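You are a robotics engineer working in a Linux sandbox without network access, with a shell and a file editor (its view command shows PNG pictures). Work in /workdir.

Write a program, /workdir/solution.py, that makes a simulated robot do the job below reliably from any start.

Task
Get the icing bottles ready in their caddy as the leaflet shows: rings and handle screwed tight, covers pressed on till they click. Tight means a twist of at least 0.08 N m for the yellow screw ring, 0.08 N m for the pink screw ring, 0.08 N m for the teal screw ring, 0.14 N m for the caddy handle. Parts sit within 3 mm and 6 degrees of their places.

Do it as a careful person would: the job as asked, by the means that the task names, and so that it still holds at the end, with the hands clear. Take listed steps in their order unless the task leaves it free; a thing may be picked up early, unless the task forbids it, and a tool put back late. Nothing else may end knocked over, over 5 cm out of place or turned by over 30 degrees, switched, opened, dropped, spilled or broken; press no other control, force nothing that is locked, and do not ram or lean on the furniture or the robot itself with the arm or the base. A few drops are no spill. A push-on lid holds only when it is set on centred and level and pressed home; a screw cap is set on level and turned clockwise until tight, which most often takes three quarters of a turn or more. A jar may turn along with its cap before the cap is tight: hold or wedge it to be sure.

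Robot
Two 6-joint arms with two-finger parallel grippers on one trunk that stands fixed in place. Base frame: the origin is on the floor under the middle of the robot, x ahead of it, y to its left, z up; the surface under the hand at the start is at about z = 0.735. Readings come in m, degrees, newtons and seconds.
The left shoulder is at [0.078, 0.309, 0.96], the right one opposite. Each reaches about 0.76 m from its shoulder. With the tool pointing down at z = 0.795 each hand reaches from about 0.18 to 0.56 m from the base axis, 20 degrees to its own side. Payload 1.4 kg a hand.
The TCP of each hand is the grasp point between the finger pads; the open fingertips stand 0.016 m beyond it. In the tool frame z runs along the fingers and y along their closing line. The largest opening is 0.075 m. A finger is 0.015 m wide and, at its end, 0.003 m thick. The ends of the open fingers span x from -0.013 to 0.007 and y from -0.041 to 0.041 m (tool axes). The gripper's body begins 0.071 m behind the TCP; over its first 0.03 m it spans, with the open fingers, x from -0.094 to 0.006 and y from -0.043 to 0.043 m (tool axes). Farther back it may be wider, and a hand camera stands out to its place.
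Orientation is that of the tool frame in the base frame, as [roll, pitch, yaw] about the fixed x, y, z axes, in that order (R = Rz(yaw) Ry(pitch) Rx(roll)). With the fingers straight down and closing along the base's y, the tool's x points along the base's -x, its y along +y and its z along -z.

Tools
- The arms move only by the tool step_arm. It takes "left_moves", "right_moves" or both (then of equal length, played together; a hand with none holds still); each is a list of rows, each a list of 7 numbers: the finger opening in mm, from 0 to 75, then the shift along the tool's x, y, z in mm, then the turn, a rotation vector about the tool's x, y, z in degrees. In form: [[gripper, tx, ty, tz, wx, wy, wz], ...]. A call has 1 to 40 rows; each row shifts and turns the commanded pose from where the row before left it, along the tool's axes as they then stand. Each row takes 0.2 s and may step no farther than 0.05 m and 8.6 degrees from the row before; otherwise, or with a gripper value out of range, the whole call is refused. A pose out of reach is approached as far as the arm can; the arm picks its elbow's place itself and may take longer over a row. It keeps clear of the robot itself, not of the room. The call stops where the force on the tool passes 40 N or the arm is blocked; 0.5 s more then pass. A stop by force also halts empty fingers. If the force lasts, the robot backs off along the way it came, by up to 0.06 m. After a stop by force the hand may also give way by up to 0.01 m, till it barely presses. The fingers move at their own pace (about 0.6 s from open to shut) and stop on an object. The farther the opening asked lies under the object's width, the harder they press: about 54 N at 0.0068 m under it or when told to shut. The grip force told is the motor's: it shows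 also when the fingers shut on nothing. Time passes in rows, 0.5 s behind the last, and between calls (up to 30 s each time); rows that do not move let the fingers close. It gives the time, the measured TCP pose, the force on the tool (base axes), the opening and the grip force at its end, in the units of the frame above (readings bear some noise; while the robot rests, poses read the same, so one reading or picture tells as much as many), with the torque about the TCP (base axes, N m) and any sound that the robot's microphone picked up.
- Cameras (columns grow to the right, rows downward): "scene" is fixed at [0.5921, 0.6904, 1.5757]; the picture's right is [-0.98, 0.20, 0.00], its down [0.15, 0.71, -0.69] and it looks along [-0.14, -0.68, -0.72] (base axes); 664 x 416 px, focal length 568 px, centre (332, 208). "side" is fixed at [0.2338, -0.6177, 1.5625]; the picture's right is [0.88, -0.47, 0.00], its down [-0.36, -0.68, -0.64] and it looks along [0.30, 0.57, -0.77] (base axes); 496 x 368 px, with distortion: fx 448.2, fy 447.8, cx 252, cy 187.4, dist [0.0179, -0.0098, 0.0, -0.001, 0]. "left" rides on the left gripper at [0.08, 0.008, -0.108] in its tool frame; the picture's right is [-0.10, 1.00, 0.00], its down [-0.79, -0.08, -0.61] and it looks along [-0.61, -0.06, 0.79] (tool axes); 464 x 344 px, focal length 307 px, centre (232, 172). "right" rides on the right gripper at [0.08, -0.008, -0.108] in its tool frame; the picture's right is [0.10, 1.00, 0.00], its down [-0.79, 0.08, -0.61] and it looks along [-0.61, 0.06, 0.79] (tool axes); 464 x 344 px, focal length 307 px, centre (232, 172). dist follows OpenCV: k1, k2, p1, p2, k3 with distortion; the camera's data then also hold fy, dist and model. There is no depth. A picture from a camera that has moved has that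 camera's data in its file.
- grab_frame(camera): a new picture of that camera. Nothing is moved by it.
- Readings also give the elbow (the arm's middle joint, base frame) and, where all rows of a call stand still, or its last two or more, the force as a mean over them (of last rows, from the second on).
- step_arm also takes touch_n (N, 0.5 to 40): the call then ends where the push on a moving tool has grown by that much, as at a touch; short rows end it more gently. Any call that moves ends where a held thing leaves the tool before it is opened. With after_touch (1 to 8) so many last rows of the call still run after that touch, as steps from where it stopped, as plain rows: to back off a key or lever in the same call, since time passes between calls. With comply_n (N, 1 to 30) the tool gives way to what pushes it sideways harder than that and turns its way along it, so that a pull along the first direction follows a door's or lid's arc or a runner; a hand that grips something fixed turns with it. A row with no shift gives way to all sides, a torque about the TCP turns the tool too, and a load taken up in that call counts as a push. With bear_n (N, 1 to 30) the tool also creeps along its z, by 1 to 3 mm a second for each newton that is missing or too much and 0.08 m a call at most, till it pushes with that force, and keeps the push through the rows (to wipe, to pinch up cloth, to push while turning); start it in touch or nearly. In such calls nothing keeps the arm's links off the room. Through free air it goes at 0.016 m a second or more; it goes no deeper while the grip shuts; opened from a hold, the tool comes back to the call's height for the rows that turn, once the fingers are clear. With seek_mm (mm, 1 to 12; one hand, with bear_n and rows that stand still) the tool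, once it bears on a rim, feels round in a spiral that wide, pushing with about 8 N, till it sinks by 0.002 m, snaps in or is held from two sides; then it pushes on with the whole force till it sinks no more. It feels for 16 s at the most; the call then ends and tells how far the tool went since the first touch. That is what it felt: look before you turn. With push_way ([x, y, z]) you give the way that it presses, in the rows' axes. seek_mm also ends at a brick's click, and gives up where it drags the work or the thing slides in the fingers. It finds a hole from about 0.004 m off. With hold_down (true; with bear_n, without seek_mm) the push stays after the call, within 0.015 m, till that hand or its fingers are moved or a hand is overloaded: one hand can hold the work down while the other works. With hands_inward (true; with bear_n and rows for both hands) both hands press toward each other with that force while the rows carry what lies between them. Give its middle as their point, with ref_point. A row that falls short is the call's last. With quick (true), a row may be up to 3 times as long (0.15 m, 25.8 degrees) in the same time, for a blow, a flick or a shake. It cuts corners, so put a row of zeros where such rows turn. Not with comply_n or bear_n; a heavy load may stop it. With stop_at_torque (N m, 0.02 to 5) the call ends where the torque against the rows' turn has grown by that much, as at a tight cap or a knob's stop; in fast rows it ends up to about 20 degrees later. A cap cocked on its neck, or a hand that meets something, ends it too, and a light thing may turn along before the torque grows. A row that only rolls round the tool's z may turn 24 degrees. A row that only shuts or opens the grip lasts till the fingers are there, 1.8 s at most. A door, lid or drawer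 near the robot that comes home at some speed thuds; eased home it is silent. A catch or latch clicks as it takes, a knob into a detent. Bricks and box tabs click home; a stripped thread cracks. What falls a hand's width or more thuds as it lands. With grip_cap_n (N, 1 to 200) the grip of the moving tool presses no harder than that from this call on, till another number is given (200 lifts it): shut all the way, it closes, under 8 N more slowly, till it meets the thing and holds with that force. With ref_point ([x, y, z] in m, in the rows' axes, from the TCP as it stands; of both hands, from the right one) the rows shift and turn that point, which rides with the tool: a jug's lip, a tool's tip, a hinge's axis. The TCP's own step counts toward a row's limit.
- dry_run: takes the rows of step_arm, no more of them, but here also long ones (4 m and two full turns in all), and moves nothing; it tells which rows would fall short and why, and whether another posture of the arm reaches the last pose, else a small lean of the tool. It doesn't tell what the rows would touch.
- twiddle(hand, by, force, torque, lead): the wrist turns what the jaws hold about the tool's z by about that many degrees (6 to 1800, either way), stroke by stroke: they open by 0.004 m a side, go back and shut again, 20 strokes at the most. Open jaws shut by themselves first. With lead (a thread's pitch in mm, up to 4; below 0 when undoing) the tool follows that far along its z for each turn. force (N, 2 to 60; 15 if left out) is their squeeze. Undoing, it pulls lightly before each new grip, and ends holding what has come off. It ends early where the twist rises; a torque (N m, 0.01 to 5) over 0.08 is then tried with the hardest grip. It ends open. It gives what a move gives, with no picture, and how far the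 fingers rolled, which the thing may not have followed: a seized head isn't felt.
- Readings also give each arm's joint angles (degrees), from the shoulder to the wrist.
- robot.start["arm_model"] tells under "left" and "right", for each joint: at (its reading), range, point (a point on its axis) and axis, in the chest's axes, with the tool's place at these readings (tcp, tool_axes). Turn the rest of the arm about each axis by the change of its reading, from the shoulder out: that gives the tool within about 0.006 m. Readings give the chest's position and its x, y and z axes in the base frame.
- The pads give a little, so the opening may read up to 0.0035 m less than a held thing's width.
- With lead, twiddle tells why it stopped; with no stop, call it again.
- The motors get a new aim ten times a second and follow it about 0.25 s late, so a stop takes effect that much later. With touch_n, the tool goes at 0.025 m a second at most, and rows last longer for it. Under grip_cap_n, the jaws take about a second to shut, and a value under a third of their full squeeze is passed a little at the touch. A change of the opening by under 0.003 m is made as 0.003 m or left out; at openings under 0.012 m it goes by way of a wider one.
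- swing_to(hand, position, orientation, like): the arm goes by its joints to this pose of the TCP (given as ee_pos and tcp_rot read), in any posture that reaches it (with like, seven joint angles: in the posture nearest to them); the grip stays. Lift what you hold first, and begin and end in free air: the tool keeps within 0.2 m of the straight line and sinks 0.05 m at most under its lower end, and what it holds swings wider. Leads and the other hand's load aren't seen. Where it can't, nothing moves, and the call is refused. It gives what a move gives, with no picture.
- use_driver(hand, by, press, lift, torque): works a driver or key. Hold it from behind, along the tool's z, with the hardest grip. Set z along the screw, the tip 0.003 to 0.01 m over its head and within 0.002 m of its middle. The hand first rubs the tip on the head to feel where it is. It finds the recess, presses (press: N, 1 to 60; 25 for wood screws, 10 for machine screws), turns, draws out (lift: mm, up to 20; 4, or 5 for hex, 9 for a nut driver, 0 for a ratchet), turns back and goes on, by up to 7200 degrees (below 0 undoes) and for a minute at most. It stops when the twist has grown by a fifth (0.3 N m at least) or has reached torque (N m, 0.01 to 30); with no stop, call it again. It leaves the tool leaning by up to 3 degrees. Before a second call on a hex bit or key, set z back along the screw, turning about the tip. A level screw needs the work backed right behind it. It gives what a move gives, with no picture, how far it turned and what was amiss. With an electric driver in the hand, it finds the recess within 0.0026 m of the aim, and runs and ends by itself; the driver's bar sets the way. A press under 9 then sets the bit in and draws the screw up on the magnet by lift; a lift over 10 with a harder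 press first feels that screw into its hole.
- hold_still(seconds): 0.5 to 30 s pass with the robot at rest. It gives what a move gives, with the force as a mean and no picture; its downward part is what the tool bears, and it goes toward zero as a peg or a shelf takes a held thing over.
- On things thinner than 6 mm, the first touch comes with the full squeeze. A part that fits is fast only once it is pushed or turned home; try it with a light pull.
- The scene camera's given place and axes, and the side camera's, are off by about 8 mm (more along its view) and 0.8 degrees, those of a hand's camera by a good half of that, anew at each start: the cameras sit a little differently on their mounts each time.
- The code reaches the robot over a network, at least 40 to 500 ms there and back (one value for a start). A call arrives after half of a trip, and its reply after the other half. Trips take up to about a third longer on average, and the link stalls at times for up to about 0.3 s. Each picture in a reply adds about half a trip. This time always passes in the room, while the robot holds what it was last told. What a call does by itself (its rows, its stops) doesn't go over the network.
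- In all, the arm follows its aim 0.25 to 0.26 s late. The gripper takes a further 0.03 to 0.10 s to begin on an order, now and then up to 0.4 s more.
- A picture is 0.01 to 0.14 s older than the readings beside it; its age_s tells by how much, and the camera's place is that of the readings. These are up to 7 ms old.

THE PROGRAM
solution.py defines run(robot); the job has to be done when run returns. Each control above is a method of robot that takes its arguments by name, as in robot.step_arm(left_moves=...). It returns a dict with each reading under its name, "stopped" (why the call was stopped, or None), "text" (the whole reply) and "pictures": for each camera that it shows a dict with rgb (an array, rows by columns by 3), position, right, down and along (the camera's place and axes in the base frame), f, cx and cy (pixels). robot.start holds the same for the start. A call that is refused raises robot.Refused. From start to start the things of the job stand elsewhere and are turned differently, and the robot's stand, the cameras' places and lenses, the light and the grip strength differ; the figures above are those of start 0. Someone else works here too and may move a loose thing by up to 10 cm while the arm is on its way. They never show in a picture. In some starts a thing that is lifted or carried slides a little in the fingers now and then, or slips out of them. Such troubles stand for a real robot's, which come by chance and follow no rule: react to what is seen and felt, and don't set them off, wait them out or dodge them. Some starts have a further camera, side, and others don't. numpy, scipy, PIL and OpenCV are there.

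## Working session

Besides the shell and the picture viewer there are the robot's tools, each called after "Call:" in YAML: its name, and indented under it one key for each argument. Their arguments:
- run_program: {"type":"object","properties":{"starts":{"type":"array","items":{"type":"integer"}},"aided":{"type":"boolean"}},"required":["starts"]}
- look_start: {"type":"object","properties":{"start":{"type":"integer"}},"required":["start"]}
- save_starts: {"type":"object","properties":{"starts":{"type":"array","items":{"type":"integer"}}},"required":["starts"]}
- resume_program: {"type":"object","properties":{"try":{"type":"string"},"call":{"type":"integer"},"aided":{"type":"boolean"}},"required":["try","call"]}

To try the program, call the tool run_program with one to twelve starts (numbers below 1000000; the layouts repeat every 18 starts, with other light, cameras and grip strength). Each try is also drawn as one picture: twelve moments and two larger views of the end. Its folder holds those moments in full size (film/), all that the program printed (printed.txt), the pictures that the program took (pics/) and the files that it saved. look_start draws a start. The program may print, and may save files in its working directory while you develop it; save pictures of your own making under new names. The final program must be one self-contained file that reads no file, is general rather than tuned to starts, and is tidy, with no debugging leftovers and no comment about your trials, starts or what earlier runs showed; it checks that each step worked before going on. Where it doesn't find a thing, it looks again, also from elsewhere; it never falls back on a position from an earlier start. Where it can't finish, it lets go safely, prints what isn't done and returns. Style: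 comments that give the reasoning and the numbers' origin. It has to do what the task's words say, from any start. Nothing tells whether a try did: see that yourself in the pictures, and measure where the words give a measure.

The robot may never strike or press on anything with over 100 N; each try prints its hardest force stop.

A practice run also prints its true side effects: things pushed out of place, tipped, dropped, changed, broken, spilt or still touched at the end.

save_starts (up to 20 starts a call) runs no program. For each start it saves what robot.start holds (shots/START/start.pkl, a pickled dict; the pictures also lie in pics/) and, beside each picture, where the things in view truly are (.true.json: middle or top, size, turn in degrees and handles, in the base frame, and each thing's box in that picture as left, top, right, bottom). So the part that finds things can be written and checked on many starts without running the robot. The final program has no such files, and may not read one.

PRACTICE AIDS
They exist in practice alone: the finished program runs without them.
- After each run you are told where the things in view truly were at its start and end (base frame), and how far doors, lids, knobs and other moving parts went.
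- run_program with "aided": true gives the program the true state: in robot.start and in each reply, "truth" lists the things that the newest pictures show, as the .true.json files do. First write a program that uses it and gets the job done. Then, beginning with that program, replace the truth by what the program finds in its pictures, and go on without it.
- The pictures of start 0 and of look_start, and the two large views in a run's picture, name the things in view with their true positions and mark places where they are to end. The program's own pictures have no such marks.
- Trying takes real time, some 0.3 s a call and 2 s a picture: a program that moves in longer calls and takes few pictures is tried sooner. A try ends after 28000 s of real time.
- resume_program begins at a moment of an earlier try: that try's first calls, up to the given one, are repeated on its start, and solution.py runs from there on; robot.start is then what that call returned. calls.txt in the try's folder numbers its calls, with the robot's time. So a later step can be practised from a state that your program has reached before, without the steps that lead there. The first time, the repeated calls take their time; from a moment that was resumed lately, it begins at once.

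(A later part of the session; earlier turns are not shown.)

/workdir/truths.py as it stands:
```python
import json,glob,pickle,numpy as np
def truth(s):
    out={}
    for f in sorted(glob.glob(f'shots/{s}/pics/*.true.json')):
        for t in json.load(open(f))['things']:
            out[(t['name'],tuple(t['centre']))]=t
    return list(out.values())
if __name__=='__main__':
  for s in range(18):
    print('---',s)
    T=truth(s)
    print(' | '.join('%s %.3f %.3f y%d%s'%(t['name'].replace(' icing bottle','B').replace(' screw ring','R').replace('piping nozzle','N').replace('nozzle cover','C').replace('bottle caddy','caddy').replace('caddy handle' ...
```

```bash
cd /workdir; cat src/h_plan.py src/i_work.py
```

```text
# ---------------------------------------------------------------- choosing how to hold a part

# The point between the pads (mm, tool axes) that is put on a part's axis: well inside the pads for a bottle, and
# 7 to 9 mm above the lowest corner of the fingers for things that are taken close over the table.
DEEP, SHALLOW, TIP = (-4, 0, 2), (0.5, 0, 9), (2, 0, 13)
# Grips across each kind: how far along its axis, the part's width there (mm) and the point of the pads.
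GRIPS = {
    "bottle": [(62, 44, DEEP)],
    "nozzle": [(11.5, 17.9, SHALLOW), (7, 18.1, TIP)],
    "ring": [(11.5, 32.4, SHALLOW), (4.5, 32.4, SHALLOW), (8, 32.4, TIP)],
    "cover": [(11.5, 24.3, SHALLOW), (5, 24.3, TIP), (17, 23.3, TIP)],
    "handle": [(149, 29.2, SHALLOW)],
    "brush": [(56, 11.1, SHALLOW), (78, 10.7, SHALLOW), (58, 11.1, TIP)],
}
# The rests in which a part may be put down on its way, to be taken anew.
WAY_RESTS = {"bottle": (0, 1), "nozzle": (0,), "ring": (0, 2), "cover": (0, 1), "handle": (0,), "brush": (1,)}
FINGER_GAP = 7 * MM
# Costs are about 1 for an easy pose and 4 for a tight one; putting a part down on the way costs this much more.
DETOUR = 2.5


class Holds:
    """Poses of the tool relative to a part, up to a turn about the part's axis, with the part's width between the pads."""

    def __init__(self, part, actual=None):
        holds = [(shift(0, 0, along * MM) @ leaning(0, lean), width * MM, pad)
                 for along, width, pad in GRIPS[part.kind] for lean in np.arange(-180, 180, 4) * DEG]
        if part.kind == "cover":
            # Held by its ends, a cover can be taken with the hand leaning across it.
            holds.append((shift(0, 0, part.length / 2) @ turn(X, math.pi / 2), part.length, TIP))
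        holds = [(pose @ shift(*np.multiply(pad, -MM)), width, 2.0 * (pad == TIP)) for pose, width, pad in holds]
        holds = [hold for hold in holds if gap_between(carried(hold[0], BODY_BALLS), part.balls) > 3 * MM]
        holds += [(inv(actual.in_hand), actual.width, 0)] if actual else []
        self.poses, self.width, self.cost = (np.array(column) for column in zip(*holds))
        self.spins = np.arange(0, 360, 90 if part.kind == "bottle" else 10) * DEG


def pose_costs(arm, tools, widths, posts, lift):
    """How awkward each tool pose is, with the fingers open round a part; infinite if it can't be had or lifted from."""
    q = arm.chain.ik(tools)
    cost, room = np.full(len(q), np.inf), joint_room(q)
    rows = room > 2 * DEG
    room[rows] = np.minimum(room[rows], joint_room(arm.chain.ik(shift(0, 0, lift) @ tools[rows])) + DEG)
    for width in set(widths):
        rows = np.nonzero((room > 2 * DEG) & (widths == width))[0]
        bulk, fingers = arm_balls(arm.chain, q[rows]), carried(tools[rows], finger_balls(width + 2 * FINGER_GAP))
        above = (height(bulk) > 2 * MM) & (height(fingers) > 0.5 * MM)
        rows, bulk, fingers = rows[above], bulk[above], fingers[above]
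        gap = np.minimum(gap_to_posts(np.concatenate([bulk, fingers], 1), posts), height(bulk) + 2 * MM)
        lean = np.arccos(-tools[rows, Z, Z])
        cost[rows] = (np.where(gap > 2.5 * MM, 5 / (1 + (gap / (6 * MM)) ** 2), np.inf) + 3 / (1 + (room[rows] / (5 * DEG)) ** 2)
                      + (lean / (45 * DEG)) ** 2 + 8 * tools[rows, Z, Y] ** 2)
    return cost


class Grips:
    """Every way in which either arm can hold a part at each of some spots. local is the part's pose at a spot."""

    def __init__(self, room, holds, spots, local, posts, lift, allowed=True):
        tools = local @ turn(Z, holds.spins) @ holds.poses[:, None]
        self.hold, spin = np.nonzero((np.abs(tools[..., Z, Y]) < 0.36) & (tools[..., Z, Z] < 0.1) & np.reshape(allowed, (-1, 1)))
        self.tools = spots[:, None] @ tools[self.hold, spin]
        self.spin, self.holds = holds.spins[spin], holds
        self.cost = self.costs_with(room, posts, lift, self.tools)

    def costs_with(self, room, posts, lift, tools):
        widths = np.tile(self.holds.width[self.hold], len(tools))
        cost = [pose_costs(arm, tools.reshape(-1, 4, 4), widths, posts, lift) for arm in room.arms]
        return np.reshape(cost, (2,) + tools.shape[:2]) + self.holds.cost[self.hold] / 2

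    def by_hold(self):
        """The least cost for each arm, spot and hold."""
        return np.stack([self.cost[..., self.hold == k].min(-1, initial=np.inf) for k in range(len(self.holds.width))], -1)

    def best(self, arm, hold, spot_costs=0):
        """The cost and the tool pose of the best way for one arm and hold, counting a further cost for each spot."""
        cost = np.where(self.hold == hold, self.cost[arm] + np.reshape(spot_costs, (-1, 1)), np.inf)
        return (cost.min(), self.tools[np.unravel_index(cost.argmin(), cost.shape)]) if cost.size else (np.inf, None)


def free_spots(room, part, rest):
    """Spots in the open, within easy reach, for a part in one of its rests."""
    local, period = RESTS[part.kind][rest]
    cells = cells_in((0.27, -0.36), (0.63, 0.37), 0.03)
    gap = gap_to_posts(np.column_stack([cells, np.full(len(cells), 0.03)])[:, None], room.posts([part]))
    cells = cells[np.argsort(-gap + 0.02 * norm(cells[:, :2] - (0.42, 0)))[:140]]
    which, yaw = grid(np.arange(len(cells)), np.arange(0, max(period, 1), 15 if period < 360 else 20) * DEG)
    grip = apply(local, UP * GRIPS[part.kind][0][0] * MM)
    spots = shift(*cells[which].T) @ turn(Z, yaw) @ shift(*-grip[:2])
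    balls = carried(spots @ local, part.balls)
    i, j = np.moveaxis(np.clip((balls[..., :2] - WORK_AREA[0]) / CELL, 0, np.array(room.free_table.shape) - 1).astype(int), -1, 0)
    good = (room.free_table[i, j] > balls[..., 3] + 0.02).all(1) & (gap_to_posts(balls, room.posts([part])) > 0.02)
    # Of many spots a spread-out few will do.
    kept = np.unique(which[good])
    return spots[good & np.isin(which, kept[::math.ceil(len(kept) / 30) or 1])]


class Plan:
    """The cheapest way from where a part is to its seat, if need be by way of places on the table.

    For a part that lies free it gives the arm, the tool's pose and the width to grip; for a held part the tool's pose
    at which to let go, and whether that is at the seat (rest is None) or on the table.
    """

    def __init__(self, room, part, seat):
        holder = next((arm for arm in room.arms if arm.load is part), None)
        holds = Holds(part, holder)
        final = seat.grips(room, holds)
        onward = final.by_hold()[:, 0]
        if holder:
            start = np.full(onward.shape, np.inf)
            start[room.arms.index(holder), -1] = 0
        else:
            pull = 0.04 if part.kind == "brush" else 0.015
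            here = Grips(room, holds, np.eye(4)[None], part.T, room.posts([part]), pull)
            start = here.by_hold()[:, 0]
        ends = [(final, 0, None)]
        if (start + onward).min() > DETOUR + 2.5:
            stops = {rest: Grips(room, holds, free_spots(room, part, rest), RESTS[part.kind][rest][0], room.posts([part]), 0.015)
                     for rest in WAY_RESTS[part.kind]}
            costs = {rest: stop.by_hold() for rest, stop in stops.items()}
            for _ in range(3):
                values = {rest: (cost + onward[:, None]).min((0, 2)) + DETOUR for rest, cost in costs.items()}
                for rest, cost in costs.items():
                    onward = np.minimum(onward, (cost + values[rest][:, None]).min(1, initial=np.inf))
            ends += [(stops[rest], values[rest], rest) for rest in stops]
        self.cost = (start + onward).min()
        if np.isinf(self.cost):
            raise Trouble(f"no way was found to take the {part.name} to its place")
        index, hold = np.unravel_index((start + onward).argmin(), start.shape)
        self.arm, self.width = room.arms[index], holds.width[hold]
        (_, self.tool), self.rest = min(((grips.best(index, hold, value), rest) for grips, value, rest in ends), key=lambda end: end[0][0])
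        self.then = self.tool @ inv(holds.poses[hold])
        if not holder:
            self.tool = here.best(index, hold)[1]


class Seat(Frame):
    """Where a part belongs, on the caddy or on a bottle. It is lowered into it from depth above; the close fit begins at rim."""

    def __init__(self, part, parent, at, depth, rim=None, stack=(), stroke=0):
        super().__init__(shift(*np.multiply(at, MM)), parent)
        self.part, self.depth, self.rim = part, depth * MM, (rim or depth) * MM
        self.stack, self.stroke = list(stack), stroke * DEG

    def grips(self, room, holds):
        """The fingers have to stay above the part's foot, and a hand near level can't be lined up by its wrist."""
        fingers = carried(holds.poses, finger_balls(0.02))
        upright = (-holds.poses[:, Z, Z] > (-0.1 if self.part.kind == "handle" else 0.4)) & (np.abs(holds.poses[:, Z, Y]) < 0.2)
        allowed = upright & ((fingers[..., Z] - fingers[..., 3]).min(1) > 0.5 * MM)
        posts, lift = room.posts([self.part] + self.stack), self.depth + 0.01
        grips = Grips(room, holds, self.T[None], np.eye(4), posts, lift, allowed)
        if self.stroke:
            # What is screwed on gets its first turn in the same grip, so that the thread has it when the fingers open.
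            for angle in (self.stroke / 2, self.stroke):
                turned = self.T @ turn(Z, -angle) @ inv(self.T) @ grips.tools
                grips.cost = np.maximum(grips.cost, grips.costs_with(room, posts, 0, turned))
        return grips


POCKET_FLOOR = 8.0


def seats_in_order(parts):
    """The leaflet's steps: bottles, nozzles, rings, covers, handle, brush. Nozzles and covers fit any bottle."""
    kinds = {kind: [part for part in parts if part.kind == kind] for kind in RESTS}
    caddy, bottles = kinds["caddy"][0], {part.colour: part for part in kinds["bottle"]}
    # The far bottle is served first, while nothing yet stands on those before it.
    colours = sorted(bottles, key=lambda colour: -apply(caddy.T, np.r_[POCKETS[colour], 0] * MM)[X])
    seats = [Seat(bottles[c], caddy, (*POCKETS[c], POCKET_FLOOR), CADDY_TOP - POCKET_FLOOR) for c in colours]
    nozzles, rings = dict(zip(colours, kinds["nozzle"])), {part.colour: part for part in kinds["ring"]}
    seats += [Seat(nozzles[c], bottles[c], (0, 0, 93.5), 8.5, stack=[bottles[c]]) for c in colours]
    seats += [Seat(rings[c], bottles[c], (0, 0, 81), 46.5, 13.3, [bottles[c], nozzles[c]], 50) for c in colours]
    seats += [Seat(cover, bottles[c], (0, 0, 97), 30.5, 10.3, [bottles[c], nozzles[c], rings[c]]) for c, cover in zip(colours, kinds["cover"])]
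    seats.append(Seat(kinds["handle"][0], caddy, (0, 0, CADDY_TOP), 42 - CADDY_TOP, stroke=50))
    return seats + [Seat(kinds["brush"][0], caddy, (*BRUSH_HOLE, POCKET_FLOOR), CADDY_TOP - POCKET_FLOOR)]


# ---------------------------------------------------------------- looking at the work

class Lost(Trouble):
    """A part isn't where it was believed to be."""

    def __init__(self, part):
        super().__init__(f"the {part.name} is not where it was")
        self.part = part


# An outline that is in its right place is borne out by 0.22 to 0.7; on the bare table by under 0.1.
BORNE_OUT = 0.16


def examine(room, pictures, parts, reaches=(12, 8, 5, 3, 2)):
    """Fit parts to pictures. Returns for each how well its outline is borne out, 0 to 1."""
    pairs = [(pic, part) for part in parts for pic in pictures]
    support = fit(pairs, room.parts + [arm.tool for arm in room.arms], reaches)
    say_fit(room, pairs, support)
    points = np.reshape([(s.sum(), len(s)) for s in support], (len(parts), -1, 2)).sum(1)
    return dict(zip(parts, points[:, 0] / (points[:, 1] + 5)))


def watch(room, arm, target, postures):
    """Bring the other hand's camera to where it sees a point from the side, clear of the arm in the given postures."""
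    other = room.other(arm)
    other.opening = FULL_OPENING
    q, eyes = room.views(other, target, 120, np.arange(0.18, 0.56, 0.03))
    distance, way = norm(eyes - target), unit(eyes - target)
    line = np.concatenate([target + way[:, None] * np.arange(0.035, 0.2, 0.012)[:, None], np.zeros((len(q), 14, 1))], 2)
    hand = np.vstack([arm_balls(arm.chain, arm.q), carried(arm.T, finger_balls(arm.width))])
    free = np.minimum(gap_to_posts(line, room.posts()), gap_between(line, hand))
    own = unit(apply(arm.T, arm.camera.local[:3, 3]) - target)
    cost = (distance / 0.1 + 3 * (way @ own) ** 2 + 6 * (way[:, Z] - 0.4) ** 2 + 4 * ramp(-free, -0.02, 0.005)
            + 0.4 * np.abs(q - other.q).max(1))
    busy = bulk_of(arm, postures).reshape(-1, 4)
    for k in np.argsort(cost)[:600]:
        balls = bulk_of(other, q[k])
        if (norm(balls[:, None, :3] - busy[:, :3]) - balls[:, 3:] - busy[:, 3]).min() > ARM_GAP:
            legs = room.route(other, q[k])
            if room.apart(other, np.vstack(legs)):
                room.follow(other, legs)
                say('  watch d %.2f angle %.0f elev %.0f free %.0f cost %.1f' % (distance[k], np.arccos(way[k] @ own) / DEG, np.arcsin(way[k, Z]) / DEG, free[k] / MM, cost[k]))
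                return
    raise Trouble("the other hand found no place to watch from")


def look_at_seat(room, seat, reaches=(12, 8, 5, 3, 2)):
    """Fit a part that is at or over its seat, and what bears the seat, to both hands' pictures."""
    caddy = room.parts[0]
    caddy.parent.expect((1, 1, 0.2), (0, 0, 0.6))
    return examine(room, [arm.snap() for arm in room.arms], [seat.part, caddy] + seat.stack, reaches)


def find_again(room, part):
    """Look for a part near where it last was, then all over the table, in any way that it may rest."""
    last = part.middle
    # Until it is found it may stand anywhere within the 10 cm by which things get moved.
    room.doubts = [(*last[:2], *last[:2], 0.1 + part.width / 2, TABLE_Z + min(part.length, 0.11))]
    others = [other for other in room.parts if other is not part and all(other is not arm.load for arm in room.arms)]
    pictures = []
    for low, high, count in ((last - 0.13, last + 0.13, 4), (last - 0.16, last + 0.16, 4), ((0.2, -0.5), (0.79, 0.51), 14)):
        pictures += look_over(room, cells_in(low, high, 0.03), count, [pic.eye for pic in pictures])
        with held_fast(pic.frame.parent for pic in pictures):
            found = candidates(pictures, part.kind, part.colour, others, range(len(RESTS[part.kind])))
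        say('  find', part.name, [('%.2f' % s, p.rest, p.middle / MM) for s, p in found[:3]])
        if found and found[0][0] > ENOUGH[part.kind]:
            room.doubts = []
            return part.lay(found[0][1].parent.local, found[0][1].rest)
    raise Trouble(f"the {part.name} was not found again")


# ---------------------------------------------------------------- taking and leaving parts

SQUEEZE = {"bottle": 30, "nozzle": 15, "ring": 20, "cover": 30, "handle": 50, "brush": 20}
PADS = np.multiply(SHALLOW, MM)


def above(arm, T, distance):
    return raised(arm.chain, arm.chain.ik(T), T[Z, 3] + distance)


def rise(arm, distance):
    path = raised(arm.chain, arm.q, arm.T[Z, 3] + distance)
    return len(path) > 1 and arm.drive(paced(arm.chain, path, 0.5))


def top_of(parts):
    return max(post[5] for part in parts for post in part.posts)


def reach_for(room, arm, part, tool, width, stack=()):
    """Bring the open fingers round a part from above, correcting the aim by pictures. Returns the aim in the part's frame."""
    hold = inv(part.T) @ tool
    arm.opening = width + 2 * FINGER_GAP
    path = above(arm, tool, top_of([part, *stack]) - tool[Z, 3] + 0.03)
    room.make_way(arm, path)
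    room.travel(arm, path[-1])
    for reaches in ((12, 8, 5, 3, 2), (6, 4, 2)):
        if part.rest is not None:
            part.parent.expect((2, 2, 0.3), part.parent.sigma[3:] / DEG)
        if examine(room, [arm.snap()], [part, *stack], reaches)[part] < BORNE_OUT:
            raise Lost(part)
        if len(reaches) > 3:
            arm.go(shift(0, 0, 8 * MM) @ part.T @ hold, 0.4, learn=True)
    arm.line_up(part.T @ hold, PADS, 1.2 * MM)
    arm.drop(shift(0, 0, -MM) @ part.T @ hold, PADS)
    say('  at', (part.T @ hold - arm.T)[:3, 3] / MM, arm.force)
    return hold


def grip(arm, width, squeeze):
    """Shut the fingers, and tell whether they met something of this width. The pads give by up to 3.5 mm."""
    arm.set_fingers(0, grip_cap_n=squeeze)
    say('  grip width %.1f of %.1f force %.1f' % (arm.width / MM, width / MM, arm.reply[arm.hand + '_grip_force']))
    return abs(arm.width - width + MM) < 3.5 * MM


def pick_up(room, part, plan):
    arm = plan.arm
    say('pick', part.name, arm.hand, 'lean %.0f cost %.1f rest %s' % (np.arccos(-plan.tool[Z, Z]) / DEG, plan.cost, plan.rest))
    hold = reach_for(room, arm, part, plan.tool, plan.width)
    if not grip(arm, plan.width, SQUEEZE[part.kind]):
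        raise Lost(part)
    # The pads centre the part and square it up; it keeps only its offset in their plane.
    pads = shift(*PADS)
    offset = step_of(inv(arm.T @ pads) @ part.T @ hold @ pads) * (1, 0, 1, 0, 1, 0)
    part.attach(Frame(pads @ nudge(offset), arm.tool), inv(hold @ pads))
    arm.load = part
    rise(arm, 0.05)
    look_in_hand(room, arm)


def loosen(arm):
    """Let the next fit slide and swivel the held part between the pads."""
    if arm.width < 6 * MM:
        raise Lost(arm.load)
    arm.load.parent.expect((2.5, 0.3, 2.5), (0.7, 4, 0.7))


def look_in_hand(room, arm):
    loosen(arm)
    if examine(room, [arm.snap()], [arm.load])[arm.load] < BORNE_OUT:
        raise Lost(arm.load)
    say('  in hand', arm.load.parent.offset() / U6, 'width %.1f' % (arm.width / MM), arm.force)


def open_fingers(arm):
    arm.set_fingers(min(FULL_OPENING, arm.width + 2 * FINGER_GAP))


def put_down(room, arm, plan):
    part = arm.load
    room.travel(arm, above(arm, plan.tool, 0.014)[-1])
    look_in_hand(room, arm)
    goal = plan.then @ inv(arm.in_hand)
    arm.go([shift(0, 0, 6 * MM) @ goal, shift(0, 0, -4 * MM) @ goal], 0.15)
    say('  put down', step_of(part.T @ inv(plan.then))[3:] / DEG, (part.T - plan.then)[:3, 3] / MM, arm.force)
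    lies = RESTS[part.kind][plan.rest][0][X, Z] > 0.5
    part.lay(shift(*part.T[:2, 3], TABLE_Z) @ turn(Z, bearing(part.T[:3, Z if lies else X])), plan.rest)
    arm.load = None
    open_fingers(arm)
    rise(arm, top_of([part]) - arm.T[Z, 3] + 0.035)
    if examine(room, [arm.snap()], [part])[part] < BORNE_OUT:
        raise Lost(part)


def fetch(room, seat):
    """Take a part, by way of the table if need be, until it is held in a way that suits its seat."""
    for _ in range(10):
        plan = Plan(room, seat.part, seat)
        if not plan.arm.load:
            pick_up(room, seat.part, plan)
        elif plan.rest is None:
            return plan
        else:
            put_down(room, plan.arm, plan)
    raise Trouble(f"the {seat.part.name} could not be turned into a fitting grip")


# ---------------------------------------------------------------- setting a part into its seat

# The pockets and the brush's hole leave 0.8 mm of play and have no chamfer, and the arm lands up to 3 mm off. So these
# parts go in tilted (deg), the low edge of the foot (mm from the axis) set back (mm), and are then slid against the wall.
LEAD_IN = {"bottle": (9, 26.5, 4.5), "brush": (12, 5.5, 2.5)}


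def lead_in(room, arm, seat, seated):
    """The tilted pose relative to the upright one, and the slide toward the wall, in the direction that suits the arm."""
    if seat.part.kind not in LEAD_IN:
        return np.eye(4), np.eye(4)
    tilt, edge, back = LEAD_IN[seat.part.kind]
    ways = turn(Z, np.arange(45, 360, 90) * DEG)
    leads = ways @ shift((edge - back) * MM) @ turn(Y, tilt * DEG) @ shift(-edge * MM) @ inv(ways)
    tools = seated.T @ shift(0, 0, seat.rim) @ leads @ inv(arm.in_hand)
    best = pose_costs(arm, tools, np.full(4, arm.width), room.posts(), 0.015).argmin()
    return leads[best], ways[best] @ shift(back * MM) @ inv(ways[best])


def hover(room, arm, seat, entry):
    """Set the held part just above the entry pose, as seen from two sides."""
    part = arm.load
    for last in (False, False, False, True):
        loosen(arm)
        support = look_at_seat(room, seat)
        for thing in (part, room.parts[0]):
            if support[thing] < BORNE_OUT:
                raise Lost(thing)
        off = step_of(inv(entry.T) @ part.T)
        say('  over', off / U6, 'grip', part.parent.offset() / U6)
        if last or norm(off[:2]) < 3 * MM and 3 * MM < off[Z] < 12 * MM and norm(off[3:]) < 1.5 * DEG:
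            return
        arm.go(shift(0, 0, 7 * MM) @ entry.T @ inv(arm.in_hand), 0.3, learn=True)


def enter(room, arm, seat, seated, lead, slide):
    """Lower the part from where it hovers. Returns whether it got past the rim and down."""
    part, from_part = arm.load, inv(arm.in_hand)

    def tool(level, pose=np.eye(4)):
        return seated.T @ shift(0, 0, level) @ pose @ from_part

    if seat.depth > seat.rim:
        # The nozzle's cone leads the way.
        arm.go(tool(seat.rim + 6 * MM), 0.15, learn=True)
        say('  on cone', step_of(inv(seated.T) @ part.T) / U6, arm.force)
    elif part.kind != "bottle":
        foot = arm.in_hand[:3, 3]
        ok = arm.line_up(tool(seat.rim - MM, lead), foot, 0.5 * MM)
        arm.drop(tool(seat.rim - 4 * MM, lead), foot)
        say('  dropped', ok, step_of(inv(seated.T @ lead) @ part.T) / U6, arm.force)
    if part.kind in LEAD_IN:
        arm.go([tool(seat.rim + 2 * MM, lead)] * (part.kind == "bottle") + [tool(seat.rim - 4 * MM, lead)], 0.1)
        say('  dipped', step_of(inv(seated.T @ lead) @ part.T) / U6, arm.force)
        arm.go([tool(seat.rim - 6 * MM, slide @ slide @ lead), tool(seat.rim - 11 * MM, slide)], 0.15)
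    else:
        arm.go(tool(max(seat.rim - 10 * MM, -MM)), 0.1)
    say('  entered', step_of(inv(seated.T) @ part.T) / U6, arm.force, tstr(arm.robot, part, True))
    if (part.T - seated.T)[Z, 3] > seat.rim - 2.5 * MM:
        return False
    arm.go(tool(-MM), 0.1)
    arm.press(3)
    loosen(arm)
    look_at_seat(room, seat, (6, 4, 2))
    say('  seen', step_of(inv(seated.T) @ part.T) / U6)
    return (part.T - seated.T)[Z, 3] < seat.rim - 4 * MM


def insert(room, seat, plan):
    """Carry the held part to its seat and set it in. Returns the seat, turned as the part is."""
    arm = plan.arm
    seated = Frame(turn(Z, bearing((inv(seat.T) @ plan.then)[:3, X])), seat)
    lead, slide = lead_in(room, arm, seat, seated)
    entry = Frame(shift(0, 0, seat.depth) @ lead, seated)
    path = np.vstack([above(arm, plan.tool, seat.depth + 0.06)[::2], above(arm, entry.T @ inv(arm.in_hand), 0.014)])
    room.make_way(arm, path)
    room.travel(arm, path[-1])
    watch(room, arm, apply(seat.T, UP * (seat.depth + 0.012)), path)
    for _ in range(5):
        hover(room, arm, seat, entry)
        if enter(room, arm, seat, seated, lead, slide):
            return seated
        say('  NO ENTRY')
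        rise(arm, (entry.T - arm.load.T)[Z, 3] + 0.008)
    raise Trouble(f"the {seat.part.name} did not go in")


def leave(arm, seated):
    """Let go of a part that is in its seat; later fits may move it by the play that it has there."""
    part, arm.load = arm.load, None
    part.attach(seated, shift(0, 0, max(0, (part.T - seated.T)[Z, 3])), 1, (1, 1, 1.5 * (part.kind == "bottle")))
    open_fingers(arm)


def withdraw(arm, seat):
    rise(arm, top_of([seat.part] + seat.stack) - arm.T[Z, 3] + 0.035)


# ---------------------------------------------------------------- screwing

def about(part, angles):
    """Clockwise turns about the upright through a part's middle."""
    axis = shift(*part.middle)
    return axis @ turn(Z, -np.asarray(angles)) @ inv(axis)


def best_stroke(room, seat):
    """The arm, the tool's first pose and the angle of the longest easy stroke round a part that stands in its seat."""
    along, width, pad = GRIPS[seat.part.kind][0]
    headings, options = np.arange(180, -180, -5) * DEG, []
    posts, grip_point = room.posts([seat.part] + seat.stack), apply(seat.part.T, UP * along * MM)
    for arm in room.arms:
        for lean in np.arange(0, 51, 5) * DEG:
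            tools = shift(*grip_point) @ leaning(headings, lean) @ shift(*np.multiply(pad, -MM))
            cost = pose_costs(arm, tools, np.full(len(tools), width * MM), posts, 0.02)
            for steps in (6, 10, 14, 18, 24):
                worst = np.lib.stride_tricks.sliding_window_view(cost, steps + 1).max(1)
                options.append((worst.min() + 20 / steps, arm, tools[worst.argmin()], steps * 5 * DEG))
    cost, *stroke = min(options, key=lambda option: option[0])
    say('  stroke plan', stroke[0].hand, 'lean %.0f angle %.0f cost %.1f' % (np.arccos(-stroke[1][Z, Z]) / DEG, stroke[2] / DEG, cost))
    if np.isinf(cost):
        raise Trouble(f"no way was found to turn the {seat.part.name}")
    return stroke
```

```bash
cd /workdir; cat src/spy.py src/exp7.py; cat fake.py r5.py dev.py; python3 truths.py | head -60
```

```text
import pickle as _pk, traceback as _tb, time as _time, os as _os, sys as _sys, types as _ty
class Spy:
    """development only: logs every call"""
    def __init__(s,robot):
        s._r=robot; s.start=robot.start; s.Refused=robot.Refused; s._f=open('log.pkl','wb'); s.n=0; s.last=robot.start; s.truth=robot.start.get('truth'); s._put('start',{},robot.start)
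    def _put(s,name,k,r):
        r=dict(r); r['cpu']=_time.process_time(); r['n']=s.n
        if 'time_s' in r: s.last=r
        if r.get('truth') and name=='grab_frame': s.truth=r['truth']
        if 'pictures' in r: r['pictures']={c:{a:b for a,b in d.items() if a!='rgb'} for c,d in r['pictures'].items()}
        _pk.dump((name,k,r),s._f); s._f.flush()
    def note(s,tag,data=None): _pk.dump(('note',tag,data),s._f)
    def __getattr__(s,name):
        f=getattr(s._r,name)
        def call(**k):
            try: r=f(**k)
            except s.Refused as e:
                _pk.dump(('refused',name,(k,str(e))),s._f); raise
            s.n+=1; s._put(name,k,r); return r
        return call
class _P(_pk.Pickler):
    def persistent_id(s,o):
        if isinstance(o,type) and globals().get(o.__name__) is o: return o.__name__
        if type(o).__name__ in('Spy','Fake','Replay'): return 'robot'
    def reducer_override(s,o):
        if type(o).__name__=='Picture': return (_blank,(type(o),),dict(o.__dict__,maps={}))
        if globals().get(type(o).__name__) is type(o): return (_blank,(type(o),),o.__dict__)
        return NotImplemented
import copyreg as _cr
def _blank(c): return object.__new__(c)
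class _P(_P):
    def persistent_id(s,o): return '_blank' if o is _blank else super().persistent_id(o)
def dump(o,f): _P(open(f,'wb')).dump(o)
def undump(f,robot=None):
    class U(_pk.Unpickler):
        def persistent_load(s,p): return robot if p=='robot' else globals()[p]
    return U(open(f,'rb')).load()
_log=[None]
def say(*a):
    if _log[0] is None: _log[0]=open('say.txt','w')
    print(*a,file=_log[0],flush=True)
U6=np.repeat([MM,DEG],3); np.set_printoptions(precision=1,suppress=True,linewidth=200,floatmode='fixed')
_NAMES={'bottle caddy':'caddy','piping nozzle':'nozzle','nozzle cover':'cover','caddy handle':'handle','nozzle brush':'brush'}
def tname(t): return _NAMES.get(t['name'],t['name'].replace(' icing','').replace(' screw',''))
def true_of(robot,part,fresh=False):
    T=[t for t in (robot.last.get('truth') if fresh else robot.truth) or [] if tname(t)==part.name]
    return min(T,key=lambda t:norm(part.middle-t['centre'])) if T else None
def tstr(robot,part,fresh=False):
    t=true_of(robot,part,fresh)
    return '-' if t is None else '%s y%d t%d foot %.0f'%((part.middle-t['centre'])/MM,t['yaw'],t['tilt'],(t['foot_top_z'][0]-TABLE_Z)/MM)
_nfit=[0]
def say_fit(room,pairs,support):
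    robot=room.arms[0].robot; pics=list(dict.fromkeys(p for p,_ in pairs)); parts=list(dict.fromkeys(b for _,b in pairs))
    say('   fit@%d'%robot.n,' '.join('%s %s'%(b.kind[:3],'/'.join('%.2f(%d)'%(s.mean() if len(s) else 0,len(s)) for (p,c),s in zip(pairs,support) if c is b)) for b in parts),'fix',*[p.frame.parent.local[:3,3]/MM for p in pics],'| err',tstr(robot,parts[0]))
    _os.makedirs('fits',exist_ok=True)
    for k,pic in enumerate(pics):
        im=cv2.resize(pic.rgb,None,fx=2,fy=2,interpolation=cv2.INTER_CUBIC)
        for b in parts:
            P=outline(pic,b,room.parts+[a.tool for a in room.arms],3)[0]
            for p in pic.project(apply(b.T,P))[0]: cv2.circle(im,(int((p[0]*2+.5)*16),int((p[1]*2+.5)*16)),12,(255,0,0),-1,cv2.LINE_AA,4)
        cv2.imwrite('fits/%04d_%d.jpg'%(robot.n,k),im[::-1,::-1,::-1])
def sounds(arm): return {k:v for k,v in arm.reply.items() if not any(w in k for w in ('left','right','chest','truth','text','time_s','pictures')) and v}
def stroke_log(room,arm,part,angle,step,bear,total):
    robot=arm.robot; T0=arm.T; A=about(part,np.arange(0,angle+1e-6,5*DEG)); n=round(step/5); lag=0
    for k in range(0,len(A)-1,n):
        G=shift(0,0,arm.T[2,3]-T0[2,3])@A[k+1:k+n+1]@T0
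        arm.go(G,0.6,bear=bear); e=step_of(G[-1]@inv(arm.T))[3:]/DEG; lag=e[2]
        say('   turn %d'%(total+5*min(k+n,len(A)-1)),'lag',e,(G[-1]-arm.T)[:3,3]/MM,'z %.1f'%((arm.T[2,3]-TABLE_Z)/MM),'F',arm.force,'M %.2f'%arm.reply[arm.hand+'_wrist_torque'][2],tstr(robot,part,True),'|',tstr(robot,room.parts[0],True)[-18:],sounds(arm))
    arm.drive([arm.q])
def yaw_of(robot,part):
    t=true_of(robot,part,True); return t['yaw'] if t else 0
def screw_exp(room,arm,seat,seated,squeezes):
    part=seat.part; robot=arm.robot
    room.make_way(arm,arm.joints_for(about(part,np.linspace(0,seat.stroke,4))@arm.T))
    arm.snap(); stroke_log(room,arm,part,seat.stroke,25,3,0); total=50
    leave(arm,seated); withdraw(arm,seat)
    arm,tool,angle=best_stroke(room,seat); width=GRIPS[part.kind][0][1]*MM
    room.make_way(arm,arm.joints_for(about(part,np.linspace(0,angle,8))@tool))
    reach_for(room,arm,part,tool,width,seat.stack); dump(room,'screw_%d.pkl'%robot.n)
    for s in range(14):
        grip(arm,width,squeezes[0]); y=yaw_of(robot,part)
        stroke_log(room,arm,part,angle,20,2,total); total+=round(angle/DEG)
        got=(y-yaw_of(robot,part))%360
        open_fingers(arm)
        if got<angle/DEG*0.5 or got>300: squeezes=squeezes[1:]; say('  slipped')
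        if not squeezes: break
        arm.go(about(part,np.linspace(angle,0,12)[1:])@tool,0.8,learn=True); say('  back',(tool-arm.T)[:3,3]/MM)
    withdraw(arm,seat)
def main(robot,room=None,first=0):
    if room is None:
        room=Room(robot); say('missing',survey(room)); room.seats=seats_in_order(room.parts)
    for i,seat in list(enumerate(room.seats))[first:]:
        dump(room,'ck%02d_%d.pkl'%(i,robot.n)); say('== step',i,'t %.0f'%robot.last['time_s'],'call',robot.n)
        part=seat.part
        for attempt in range(4):
            try:
                plan=fetch(room,seat); arm=plan.arm; seated=insert(room,seat,plan); break
            except Trouble as e:
                say('TROUBLE',e,[a.reply['stopped'] for a in room.arms],tstr(robot,part,True))
                for a in room.arms:
                    if a.load and a.width<6*MM or a.load and getattr(e,'part',None) is a.load:
                        p=a.load; p.lay(shift(*p.middle[:2],TABLE_Z),0); a.load=None
                    if not a.load: a.set_fingers(FULL_OPENING if a.width>6*MM else 0.03)
                    rise(a,0.06)
                if isinstance(e,Lost): find_again(room,e.part)
        else: raise Trouble('gave up')
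        if seat.stroke: screw_exp(room,arm,seat,seated,{6:[4,7,10],7:[7,14,25],8:[10,30,54]}.get(i,[8,15,30]))
        else:
            if part.kind=='cover':
                for f in (6,9,12,16,20,25,30):
                    arm.press(f); say('   press',f,step_of(inv(seated.T)@part.T)/U6,tstr(robot,part,True),sounds(arm))
                    if 'click' in arm.reply['text'] or arm.stopped: break
            leave(arm,seated); withdraw(arm,seat)
        part.expect(2,(3,3,3*(part.kind=='bottle')))
        look_at_seat(room,seat); say('  final',step_of(part.local)/U6)
        part.expect(*{'bottle':((0.6,0.6,0.5),(0.7,0.7,1.5))}.get(part.kind,(0.5,(1,1,0))))
    for a in room.arms: room.travel(a,room.home(a))
def run(robot):
    try: main(Spy(robot))
    except Exception as e: say(_tb.format_exc()); print(repr(e))
"""a crude stand-in for the robot, to catch coding errors"""
from dev import *
class Fake:
    class Refused(Exception): pass
    def __init__(s,G,start,room=None):
        s.G=G; s.start=pickle.load(open(f'/workdir/shots/{start}/start.pkl','rb'))
        s.r=dict(s.start); s.r.update(stopped=None,text=''); s.cmd={}; s.t=0; s.n=0; s.ch={'left':G['Chain'](-1),'right':G['Chain'](1)}; s.last=s.r
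        for h in s.ch:
            T=G['shift'](*s.r[h+'_ee_pos']); T[:3,:3]=G['Rotation'].from_euler('xyz',s.r[h+'_tcp_rot'],degrees=True).as_matrix(); s.cmd[h]=T
        s.q={h:s.ch[h].ik(T) for h,T in s.cmd.items()}
    def adopt(s,room):
        for a in room.arms: s.cmd[a.hand]=a.command; s.q[a.hand]=a.read; s.upd(a.hand); a.robot=s; s.r[a.hand+'_width']=a.width
    def note(s,*a): pass
    def upd(s,h):
        G=s.G; t=G['weight_torques'](s.ch[h],s.q[h]); c=s.ch[h].ik(s.cmd[h])-G['BAND_MIDDLE'][0]-G['BAND_MIDDLE'][1]*t; assert np.isfinite(c).all(); B=(G['BAND'][0]+G['BAND'][1]*np.abs(t))*1.08
        s.q[h]=np.clip(s.q[h],c-B,c+B); T=s.ch[h].fk(s.q[h]); s.r[h+'_ee_pos']=T[:3,3]; s.r[h+'_tcp_rot']=G['Rotation'].from_matrix(T[:3,:3]).as_euler('xyz',degrees=True)
    def step_arm(s,**k):
        s.n+=1
        for h in s.cmd:
            for row in k.get(h+'_moves',[]):
                row=np.array(row); assert np.linalg.norm(row[1:4])<=50 and np.linalg.norm(row[4:])<=8.6,row
                s.cmd[h]=s.cmd[h]@s.G['nudge'](np.r_[row[1:4]/1000,np.radians(row[4:])]); s.upd(h); s.r[h+'_width']=row[0]/1000; s.t+=0.2
        s.t+=0.7; s.r['time_s']=s.t; return dict(s.r)
    def swing_to(s,hand,position,orientation,like=None):
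        T=s.G['shift'](*position); T[:3,:3]=s.G['Rotation'].from_euler('xyz',orientation,degrees=True).as_matrix(); s.cmd[hand]=T; s.upd(hand); return dict(s.r)
    def grab_frame(s,camera): return dict(s.start)
if __name__=='__main__':
    G=lib('spy'); import time; globals().update({k:v for k,v in G.items() if not k.startswith('__')})
    t=time.time(); f=Fake(G,0); room=Room(f)
    for a in room.arms: a.swing(a.read)
    cells=cells_in((0.2, -0.5), (0.79, 0.51), 0.03); fp=[]
    pics=look_over(room,cells,18,finger_pictures=fp); print(f.n,f.t,time.time()-t,len(fp))
    n=sum((in_sight(p,cells,p.hiders)&(norm(cells-p.eye)<0.48)&((p.eye[2]-TABLE_Z)/norm(cells-p.eye)>0.55)).astype(int) for p in pics)
    for r in n.reshape(20,-1)[::-1]: print(''.join(str(min(k,9)) for k in r[::-1]))
    for a in room.arms: look_round(room,a,np.array([0.5,0.03,0.75]))
    print(f.n,f.t,time.time()-t)
    a=room.arms[1]; room.margin=0.0; room.travel(a,a.chain.ik(shift(0.5,0,0.95)@leaning(0.6,0.6))); Gl=shift(0.002,0.001,-0.005)@a.T; pt=np.array([0,0,0.02]); n=f.n
    print(a.line_up(Gl,pt,0.3*MM),f.n-n,a.drop(Gl,pt),(apply(Gl,pt)-apply(a.T,pt))/MM)
from replay import *
G=lib('spy',sys.argv[1]); globals().update({k:v for k,v in G.items() if not k.startswith('__') and k not in('load','runs')})
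os.chdir('/workdir/tmp'); f=Fake(G,0); f.truth=None; f.r['time_s']=0
room,pics=undump('/workdir/runs/011_start%s/survey.pkl'%sys.argv[2],f); room.doubts=[]; map_table(room,pics); f.adopt(room)
for p in room.parts: p.weight=WEIGHTS.get(p.kind,0)
room.seats=seats_in_order(room.parts)
def examine(room,pictures,parts,reaches=None):
    pairs=[(p,b) for b in parts for p in pictures]; fit(pairs,room.parts,()); return {p:1 for p in parts}
G['examine']=examine
def grip(arm,width,sq): arm.set_fingers(width); return True
G['grip']=grip; f.r.update({h+'_grip_force':0 for h in('left','right')}); G['dump']=lambda *a:0
main(f,room)
import pickle,sys,json,glob,os
os.environ.setdefault('OMP_NUM_THREADS','1')
import numpy as np, cv2
from PIL import Image
from mont import mont
np.set_printoptions(precision=3,suppress=True,linewidth=170)
def lib(*names):
    g={'__name__':'sol'}
    for f in sorted(glob.glob('/workdir/src/[a-z]_*.py'))+['/workdir/src/%s.py'%n for n in names]: exec(compile(open(f).read(),f,'exec'),g)
    return g
def load(run):
    out=[]
    with open(f'/workdir/runs/{run}/log.pkl','rb') as f:
        try:
            while True: out.append(pickle.load(f))
        except (EOFError,pickle.UnpicklingError): pass
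    files={}
    for p in sorted(glob.glob(f'/workdir/runs/{run}/pics/*.png'),key=lambda p:int(os.path.basename(p).split('_')[0])): files.setdefault(p.split('_')[-1][:-4],[]).append(p)
    for x in out:
        if x[0] not in('note','refused'):
            for c,d in x[2].get('pictures',{}).items():
                if files.get(c): d['file']=files[c].pop(0)
    return out
def with_rgb(run,r):
    r=dict(r); r['pictures']={c:dict(d,rgb=np.array(Image.open(d['file']).convert('RGB'))) for c,d in r.get('pictures',{}).items()}
    return r
def runs(n): return sorted((os.path.basename(p) for p in glob.glob('/workdir/runs/%03d_*'%n)),key=lambda s:int(s.split('start')[1]))
def overlay(G,pic,bodies,others=(),box=None,out=640,flip=True,gamma=1.0,focus=None,pad=24):
    pts=[];foc=[]
    for b in bodies:
        P,N,K=G['outline'](pic,b,others)
        if len(P):
            pts.append(pic.project(G['apply'](b.T,P))[0])
            if focus is None or b in focus: foc.append(pts[-1])
    pts=np.vstack(pts) if pts else np.zeros((0,2))
    if box=='auto' and foc:
        foc=np.vstack(foc); lo,hi=foc.min(0),foc.max(0); m=(lo+hi)/2; w=max(hi-lo)+pad; box=(m[0]-w/2,m[1]-w/2,w,w)
    if box is None or box=='auto': box=(0,0,*pic.size)
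    s=out/box[2]
    M=np.array([[s,0,-box[0]*s],[0,s,-box[1]*s]])
    im=cv2.warpAffine(np.ascontiguousarray((255*(pic.rgb/255.)**gamma).astype('uint8')),M,(out,int(box[3]*s)),flags=cv2.INTER_CUBIC)
    for p in pts:
        q=(p-box[:2])*s
        if np.abs(q).max()<5000: cv2.circle(im,(int(q[0]*16),int(q[1]*16)),12,(255,0,0),-1,cv2.LINE_AA,4)
    return np.ascontiguousarray(im[::-1,::-1]) if flip else im
--- 0
pinkB 0.642 0.082 y37 | tealB 0.454 0.198 y18 | yellowB 0.538 0.289 y-37 | brush 0.391 0.295 y-90 | caddy 0.490 0.035 y-90 | C 0.351 -0.110 y19 t97 | C 0.421 -0.244 y32 t97 | C 0.485 -0.286 y154 t97 | H 0.307 0.151 y-128 t87 | N 0.662 -0.210 y56 | N 0.633 0.207 y69 | N 0.712 -0.297 y48 | pinkR 0.394 -0.316 y-30 | tealR 0.433 -0.163 y-159 | white guide ring 0.385 -0.420 y-90 | yellowR 0.597 -0.165 y-16 z [0.735, 0.777]
--- 1
pinkB 0.424 -0.130 y-127 | tealB 0.574 -0.069 y-88 | yellowB 0.593 0.101 y-18 | brush 0.341 0.295 y-90 | caddy 0.440 0.035 y-90 | C 0.471 -0.245 y-129 t97 | C 0.263 -0.062 y38 t97 | C 0.540 -0.231 y147 t97 | H 0.412 0.200 y-8 t87 | N 0.471 -0.196 y-153 | N 0.239 -0.212 y-127 | N 0.304 -0.107 y-91 | pinkR 0.350 -0.202 y-102 | tealR 0.395 -0.275 y-119 | white guide ring 0.335 -0.420 y-90 | yellowR 0.296 0.056 y115 z [0.735, 0.777]
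--- 2
pinkB 0.357 0.186 y-158 | tealB 0.620 0.192 y104 | yellowB 0.469 0.181 y-53 | brush 0.441 0.295 y-90 | caddy 0.540 0.035 y-90 | C 0.343 -0.121 y36 t97 | C 0.491 -0.232 y-112 t97 | C 0.725 0.049 y-112 t97 | H 0.625 0.324 y41 t87 | N 0.339 0.022 y3 | N 0.381 -0.010 y-84 | N 0.388 0.050 y57 | pinkR 0.379 -0.242 y173 | tealR 0.732 -0.206 y177 | white guide ring 0.435 -0.420 y-90 | yellowR 0.608 -0.296 y62 z [0.735, 0.777]
--- 3
pinkB 0.271 0.083 y63 | tealB 0.418 0.198 y119 | yellowB 0.338 0.195 y-12 | brush 0.341 0.295 y-90 | caddy 0.427 0.005 y-85 | C 0.608 -0.079 y-95 t97 | C 0.413 -0.181 y24 t97 | C 0.361 -0.177 y-4 t97 | H 0.604 0.203 y119 t87 | N 0.494 0.180 y108 | N 0.519 -0.311 y51 | N 0.564 0.107 y-172 | pinkR 0.307 -0.264 y-118 | tealR 0.283 -0.072 y-73 | white guide ring 0.335 -0.420 y-90 | yellowR 0.496 -0.147 y180 z [0.735, 0.777]
--- 4
pinkB 0.445 -0.101 y-140 | tealB 0.749 -0.152 y-137 | yellowB 0.401 0.090 y-66 | brush 0.491 0.245 y-90 | caddy 0.595 -0.001 y-92 | C 0.524 -0.364 y9 t97 | C 0.668 -0.130 y179 t97 | C 0.579 -0.351 y-4 t97 | H 0.597 0.164 y15 t87 | N 0.603 -0.281 y-31 | N 0.425 -0.328 y168 | N 0.412 -0.016 y-32 | pinkR 0.491 -0.243 y-85 | tealR 0.458 -0.385 y-147 | white guide ring 0.485 -0.470 y-90 | yellowR 0.629 -0.214 y-88 z [0.735, 0.777]
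--- 5
pinkB 0.336 0.260 y33 | tealB 0.514 0.270 y-67 | yellowB 0.654 0.314 y-9 | brush 0.391 0.345 y-90 | caddy 0.522 0.120 y-84 | C 0.339 -0.036 y-154 t97 | C 0.475 -0.219 y-30 t97 | C 0.491 -0.064 y122 t97 | H 0.661 0.128 y-92 t87 | N 0.636 -0.086 y26 | N 0.311 0.130 y30 | N 0.564 -0.202 y-117 | pinkR 0.317 -0.166 y16 | tealR 0.514 -0.146 y-83 | white guide ring 0.385 -0.370 y-90 | yellowR 0.662 -0.144 y-33 z [0.735, 0.777]
--- 6
pinkB 0.296 0.105 y-14 | tealB 0.532 0.324 y-82 | yellowB 0.362 0.307 y-86 | brush 0.391 0.395 y-90 | caddy 0.490 0.135 y-90 | C 0.624 0.093 y123 t97 | C 0.477 -0.085 y-174 t97 | C 0.356 -0.147 y33 t97 | H 0.662 0.201 y-58 t87 | N 0.360 0.251 y-171 | N 0.628 -0.226 y75 | N 0.558 -0.249 y122 | pinkR 0.535 -0.132 y-170 | tealR 0.304 -0.114 y-180 | white guide ring 0.385 -0.320 y-90 | yellowR 0.355 0.101 y-179 z [0.735, 0.777]
--- 7
pinkB 0.249 0.113 y38 | tealB 0.448 0.120 y10 | yellowB 0.566 0.187 y122 | brush 0.341 0.195 y-90 | caddy 0.440 -0.065 y-90 | C 0.623 -0.140 y-5 t97 | C 0.525 -0.271 y85 t97 | C 0.289 -0.235 y-154 t97 | H 0.350 0.113 y-47 t87 | N 0.629 -0.317 y24 | N 0.249 -0.358 y115 | N 0.480 -0.207 y-119 | pinkR 0.283 -0.157 y-71 | tealR 0.403 -0.301 y-116 | white guide ring 0.335 -0.520 y-90 | yellowR 0.606 -0.041 y67 z [0.735, 0.777]
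--- 8
pinkB 0.326 0.216 y110 | tealB 0.661 0.338 y47 | yellowB 0.536 0.276 y-72 | brush 0.391 0.345 y-90 | caddy 0.520 0.086 y-91 | C 0.406 -0.194 y-141 t97 | C 0.426 -0.073 y173 t97 | C 0.573 -0.184 y-65 t97 | H 0.342 0.104 y32 t87 | N 0.412 0.253 y-171 | N 0.387 -0.124 y176 | N 0.318 -0.296 y8 | pinkR 0.655 0.167 y-148 | tealR 0.371 -0.069 y-70 | white guide ring 0.385 -0.370 y-90 | yellowR 0.604 -0.122 y-177 z [0.735, 0.777]
--- 9
pinkB 0.467 0.250 y-145 | tealB 0.679 0.029 y4 | yellowB 0.570 0.348 y-50 | brush 0.391 0.345 y-90 | caddy 0.490 0.085 y-90 | C 0.559 -0.082 y173 t97 | C 0.483 -0.057 y-138 t97 | C 0.335 -0.138 y-15 t97 | H 0.675 0.262 y82 t87 | N 0.302 0.098 y153 | N 0.684 -0.067 y57 | N 0.450 -0.197 y-49 | pinkR 0.352 0.154 y22 | tealR 0.354 0.033 y78 | white guide ring 0.385 -0.370 y-90 | yellowR 0.592 -0.253 y144 z [0.735, 0.777]
--- 10
pinkB 0.414 0.227 y-96 | tealB 0.298 0.228 y175 | yellowB 0.622 0.250 y-45 | brush 0.391 0.295 y-90 | caddy 0.510 0.048 y-88 | C 0.439 -0.153 y-60 t97 | C 0.535 -0.086 y4 t97 | C 0.558 -0.325 y18 t97 | H 0.329 0.023 y80 t87 | N 0.554 0.204 y67 | N 0.436 -0.232 y71 | N 0.495 -0.197 y117 | pinkR 0.646 -0.023 y114 | tealR 0.319 0.144 y45 | white guide ring 0.385 -0.420 y-90 | yellowR 0.588 -0.171 y158 z [0.735, 0.777]
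--- 11
pinkB 0.324 0.150 y23 | tealB 0.309 0.236 y-5 | yellowB 0.631 0.198 y-123 | brush 0.391 0.295 y-90 | caddy 0.483 0.034 y-92 | C 0.541 -0.183 y154 t97 | C 0.347 -0.112 y-36 t97 | C 0.356 -0.229 y26 t97 | H 0.504 0.278 y-105 t87 | N 0.475 -0.341 y69 | N 0.526 -0.104 y-19 | N 0.593 -0.184 y-126 | pinkR 0.445 -0.222 y-106 | tealR 0.629 -0.097 y-1 | white guide ring 0.385 -0.420 y-90 | yellowR 0.629 0.088 y-144 z [0.735, 0.777]
--- 12
pinkB 0.522 0.071 y168 | tealB 0.627 0.027 y156 | yellowB 0.500 0.260 y151 | brush 0.341 0.245 y-90 | caddy 0.332 0.055 y63 | C 0.420 -0.339 y176 t97 | C 0.481 -0.300 y39 t97 | C 0.540 -0.040 y-110 t97 | H 0.381 0.293 y155 t87 | N 0.428 -0.252 y38 | N 0.531 -0.158 y162 | N 0.317 -0.284 y-115 | pinkR 0.275 -0.176 y-139 | tealR 0.585 -0.127 y-24 | white guide ring 0.335 -0.470 y-90 | yellowR 0.308 -0.379 y-177 z [0.735, 0.777]
--- 13
pinkB 0.319 0.193 y111 | tealB 0.322 0.450 y-26 | yellowB 0.356 0.292 y11 | brush 0.391 0.395 y-90 | caddy 0.493 0.149 y-85 | C 0.460 -0.051 y-99 t97 | C 0.460 -0.102 y147 t97 | C 0.365 -0.175 y-14 t97 | H 0.650 0.314 y7 t87 | N 0.328 0.094 y116 | N 0.359 -0.011 y169 | N 0.636 0.193 y47 | pinkR 0.527 -0.150 y-3 | tealR 0.606 -0.115 y8 | white guide ring 0.385 -0.320 y-90 | yellowR 0.510 -0.247 y89 z [0.735, 0.777]
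--- 14
pinkB 0.611 0.275 y-30 | tealB 0.423 0.462 y-63 | yellowB 0.395 0.232 y-71 | brush 0.391 0.395 y-90 | caddy 0.489 0.088 y-94 | C 0.309 0.132 y-161 t97 | C 0.671 -0.145 y-164 t97 | C 0.413 -0.046 y145 t97 | H 0.309 0.260 y72 t87 | N 0.440 0.340 y3 | N 0.698 0.167 y93 | N 0.515 0.342 y-100 | pinkR 0.471 -0.163 y149 | tealR 0.415 -0.239 y-4 | white guide ring 0.385 -0.320 y-90 | yellowR 0.587 -0.055 y96 z [0.735, 0.777]
--- 15
pinkB 0.670 0.104 y-40 | tealB 0.587 -0.275 y-176 | yellowB 0.510 0.231 y29 | brush 0.391 0.195 y-90 | caddy 0.490 -0.065 y-90 | C 0.427 -0.356 y-93 t97 | C 0.339 -0.288 y-167 t97 | C 0.642 -0.091 y160 t97 | H 0.298 -0.011 y112 t91 | N 0.434 -0.282 y115 | N 0.495 -0.411 y42 | N 0.330 -0.184 y-121 | pinkR 0.587 -0.400 y-103 | tealR 0.420 -0.200 y137 | white guide ring 0.385 -0.520 y-90 | yellowR 0.630 -0.015 y123 z [0.735, 0.777]
--- 16
pinkB 0.430 0.236 y-104 | tealB 0.379 -0.042 y-58 | yellowB 0.547 0.326 y-106 | brush 0.441 0.295 y-90 | caddy 0.531 0.039 y-89 | C 0.552 -0.347 y117 t97 | C 0.401 -0.358 y173 t97 | C 0.512 -0.190 y-171 t97 | H 0.653 0.276 y-51 t87 | N 0.486 0.184 y165 | N 0.672 -0.160 y-109 | N 0.693 0.088 y-73 | pinkR 0.566 -0.169 y172 | tealR 0.392 -0.119 y138 | white guide ring 0.435 -0.420 y-90 | yellowR 0.406 -0.190 y159 z [0.735, 0.777]
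--- 17
pinkB 0.486 0.077 y-83 | tealB 0.290 -0.082 y35 | yellowB 0.695 0.172 y-143 | brush 0.341 0.195 y-90 | caddy 0.507 -0.068 y-93 | C 0.462 -0.208 y-115 t97 | C 0.564 -0.223 y156 t97 | C 0.317 -0.378 y-169 t97 | H 0.524 0.209 y6 t87 | N 0.384 -0.285 y-82 | N 0.516 -0.310 y55 | N 0.386 -0.412 y16 | pinkR 0.491 -0.439 y73 | tealR 0.352 -0.206 y167 | white guide ring 0.335 -0.520 y-90 | yellowR 0.273 0.009 y-168 z [0.735, 0.777]
```

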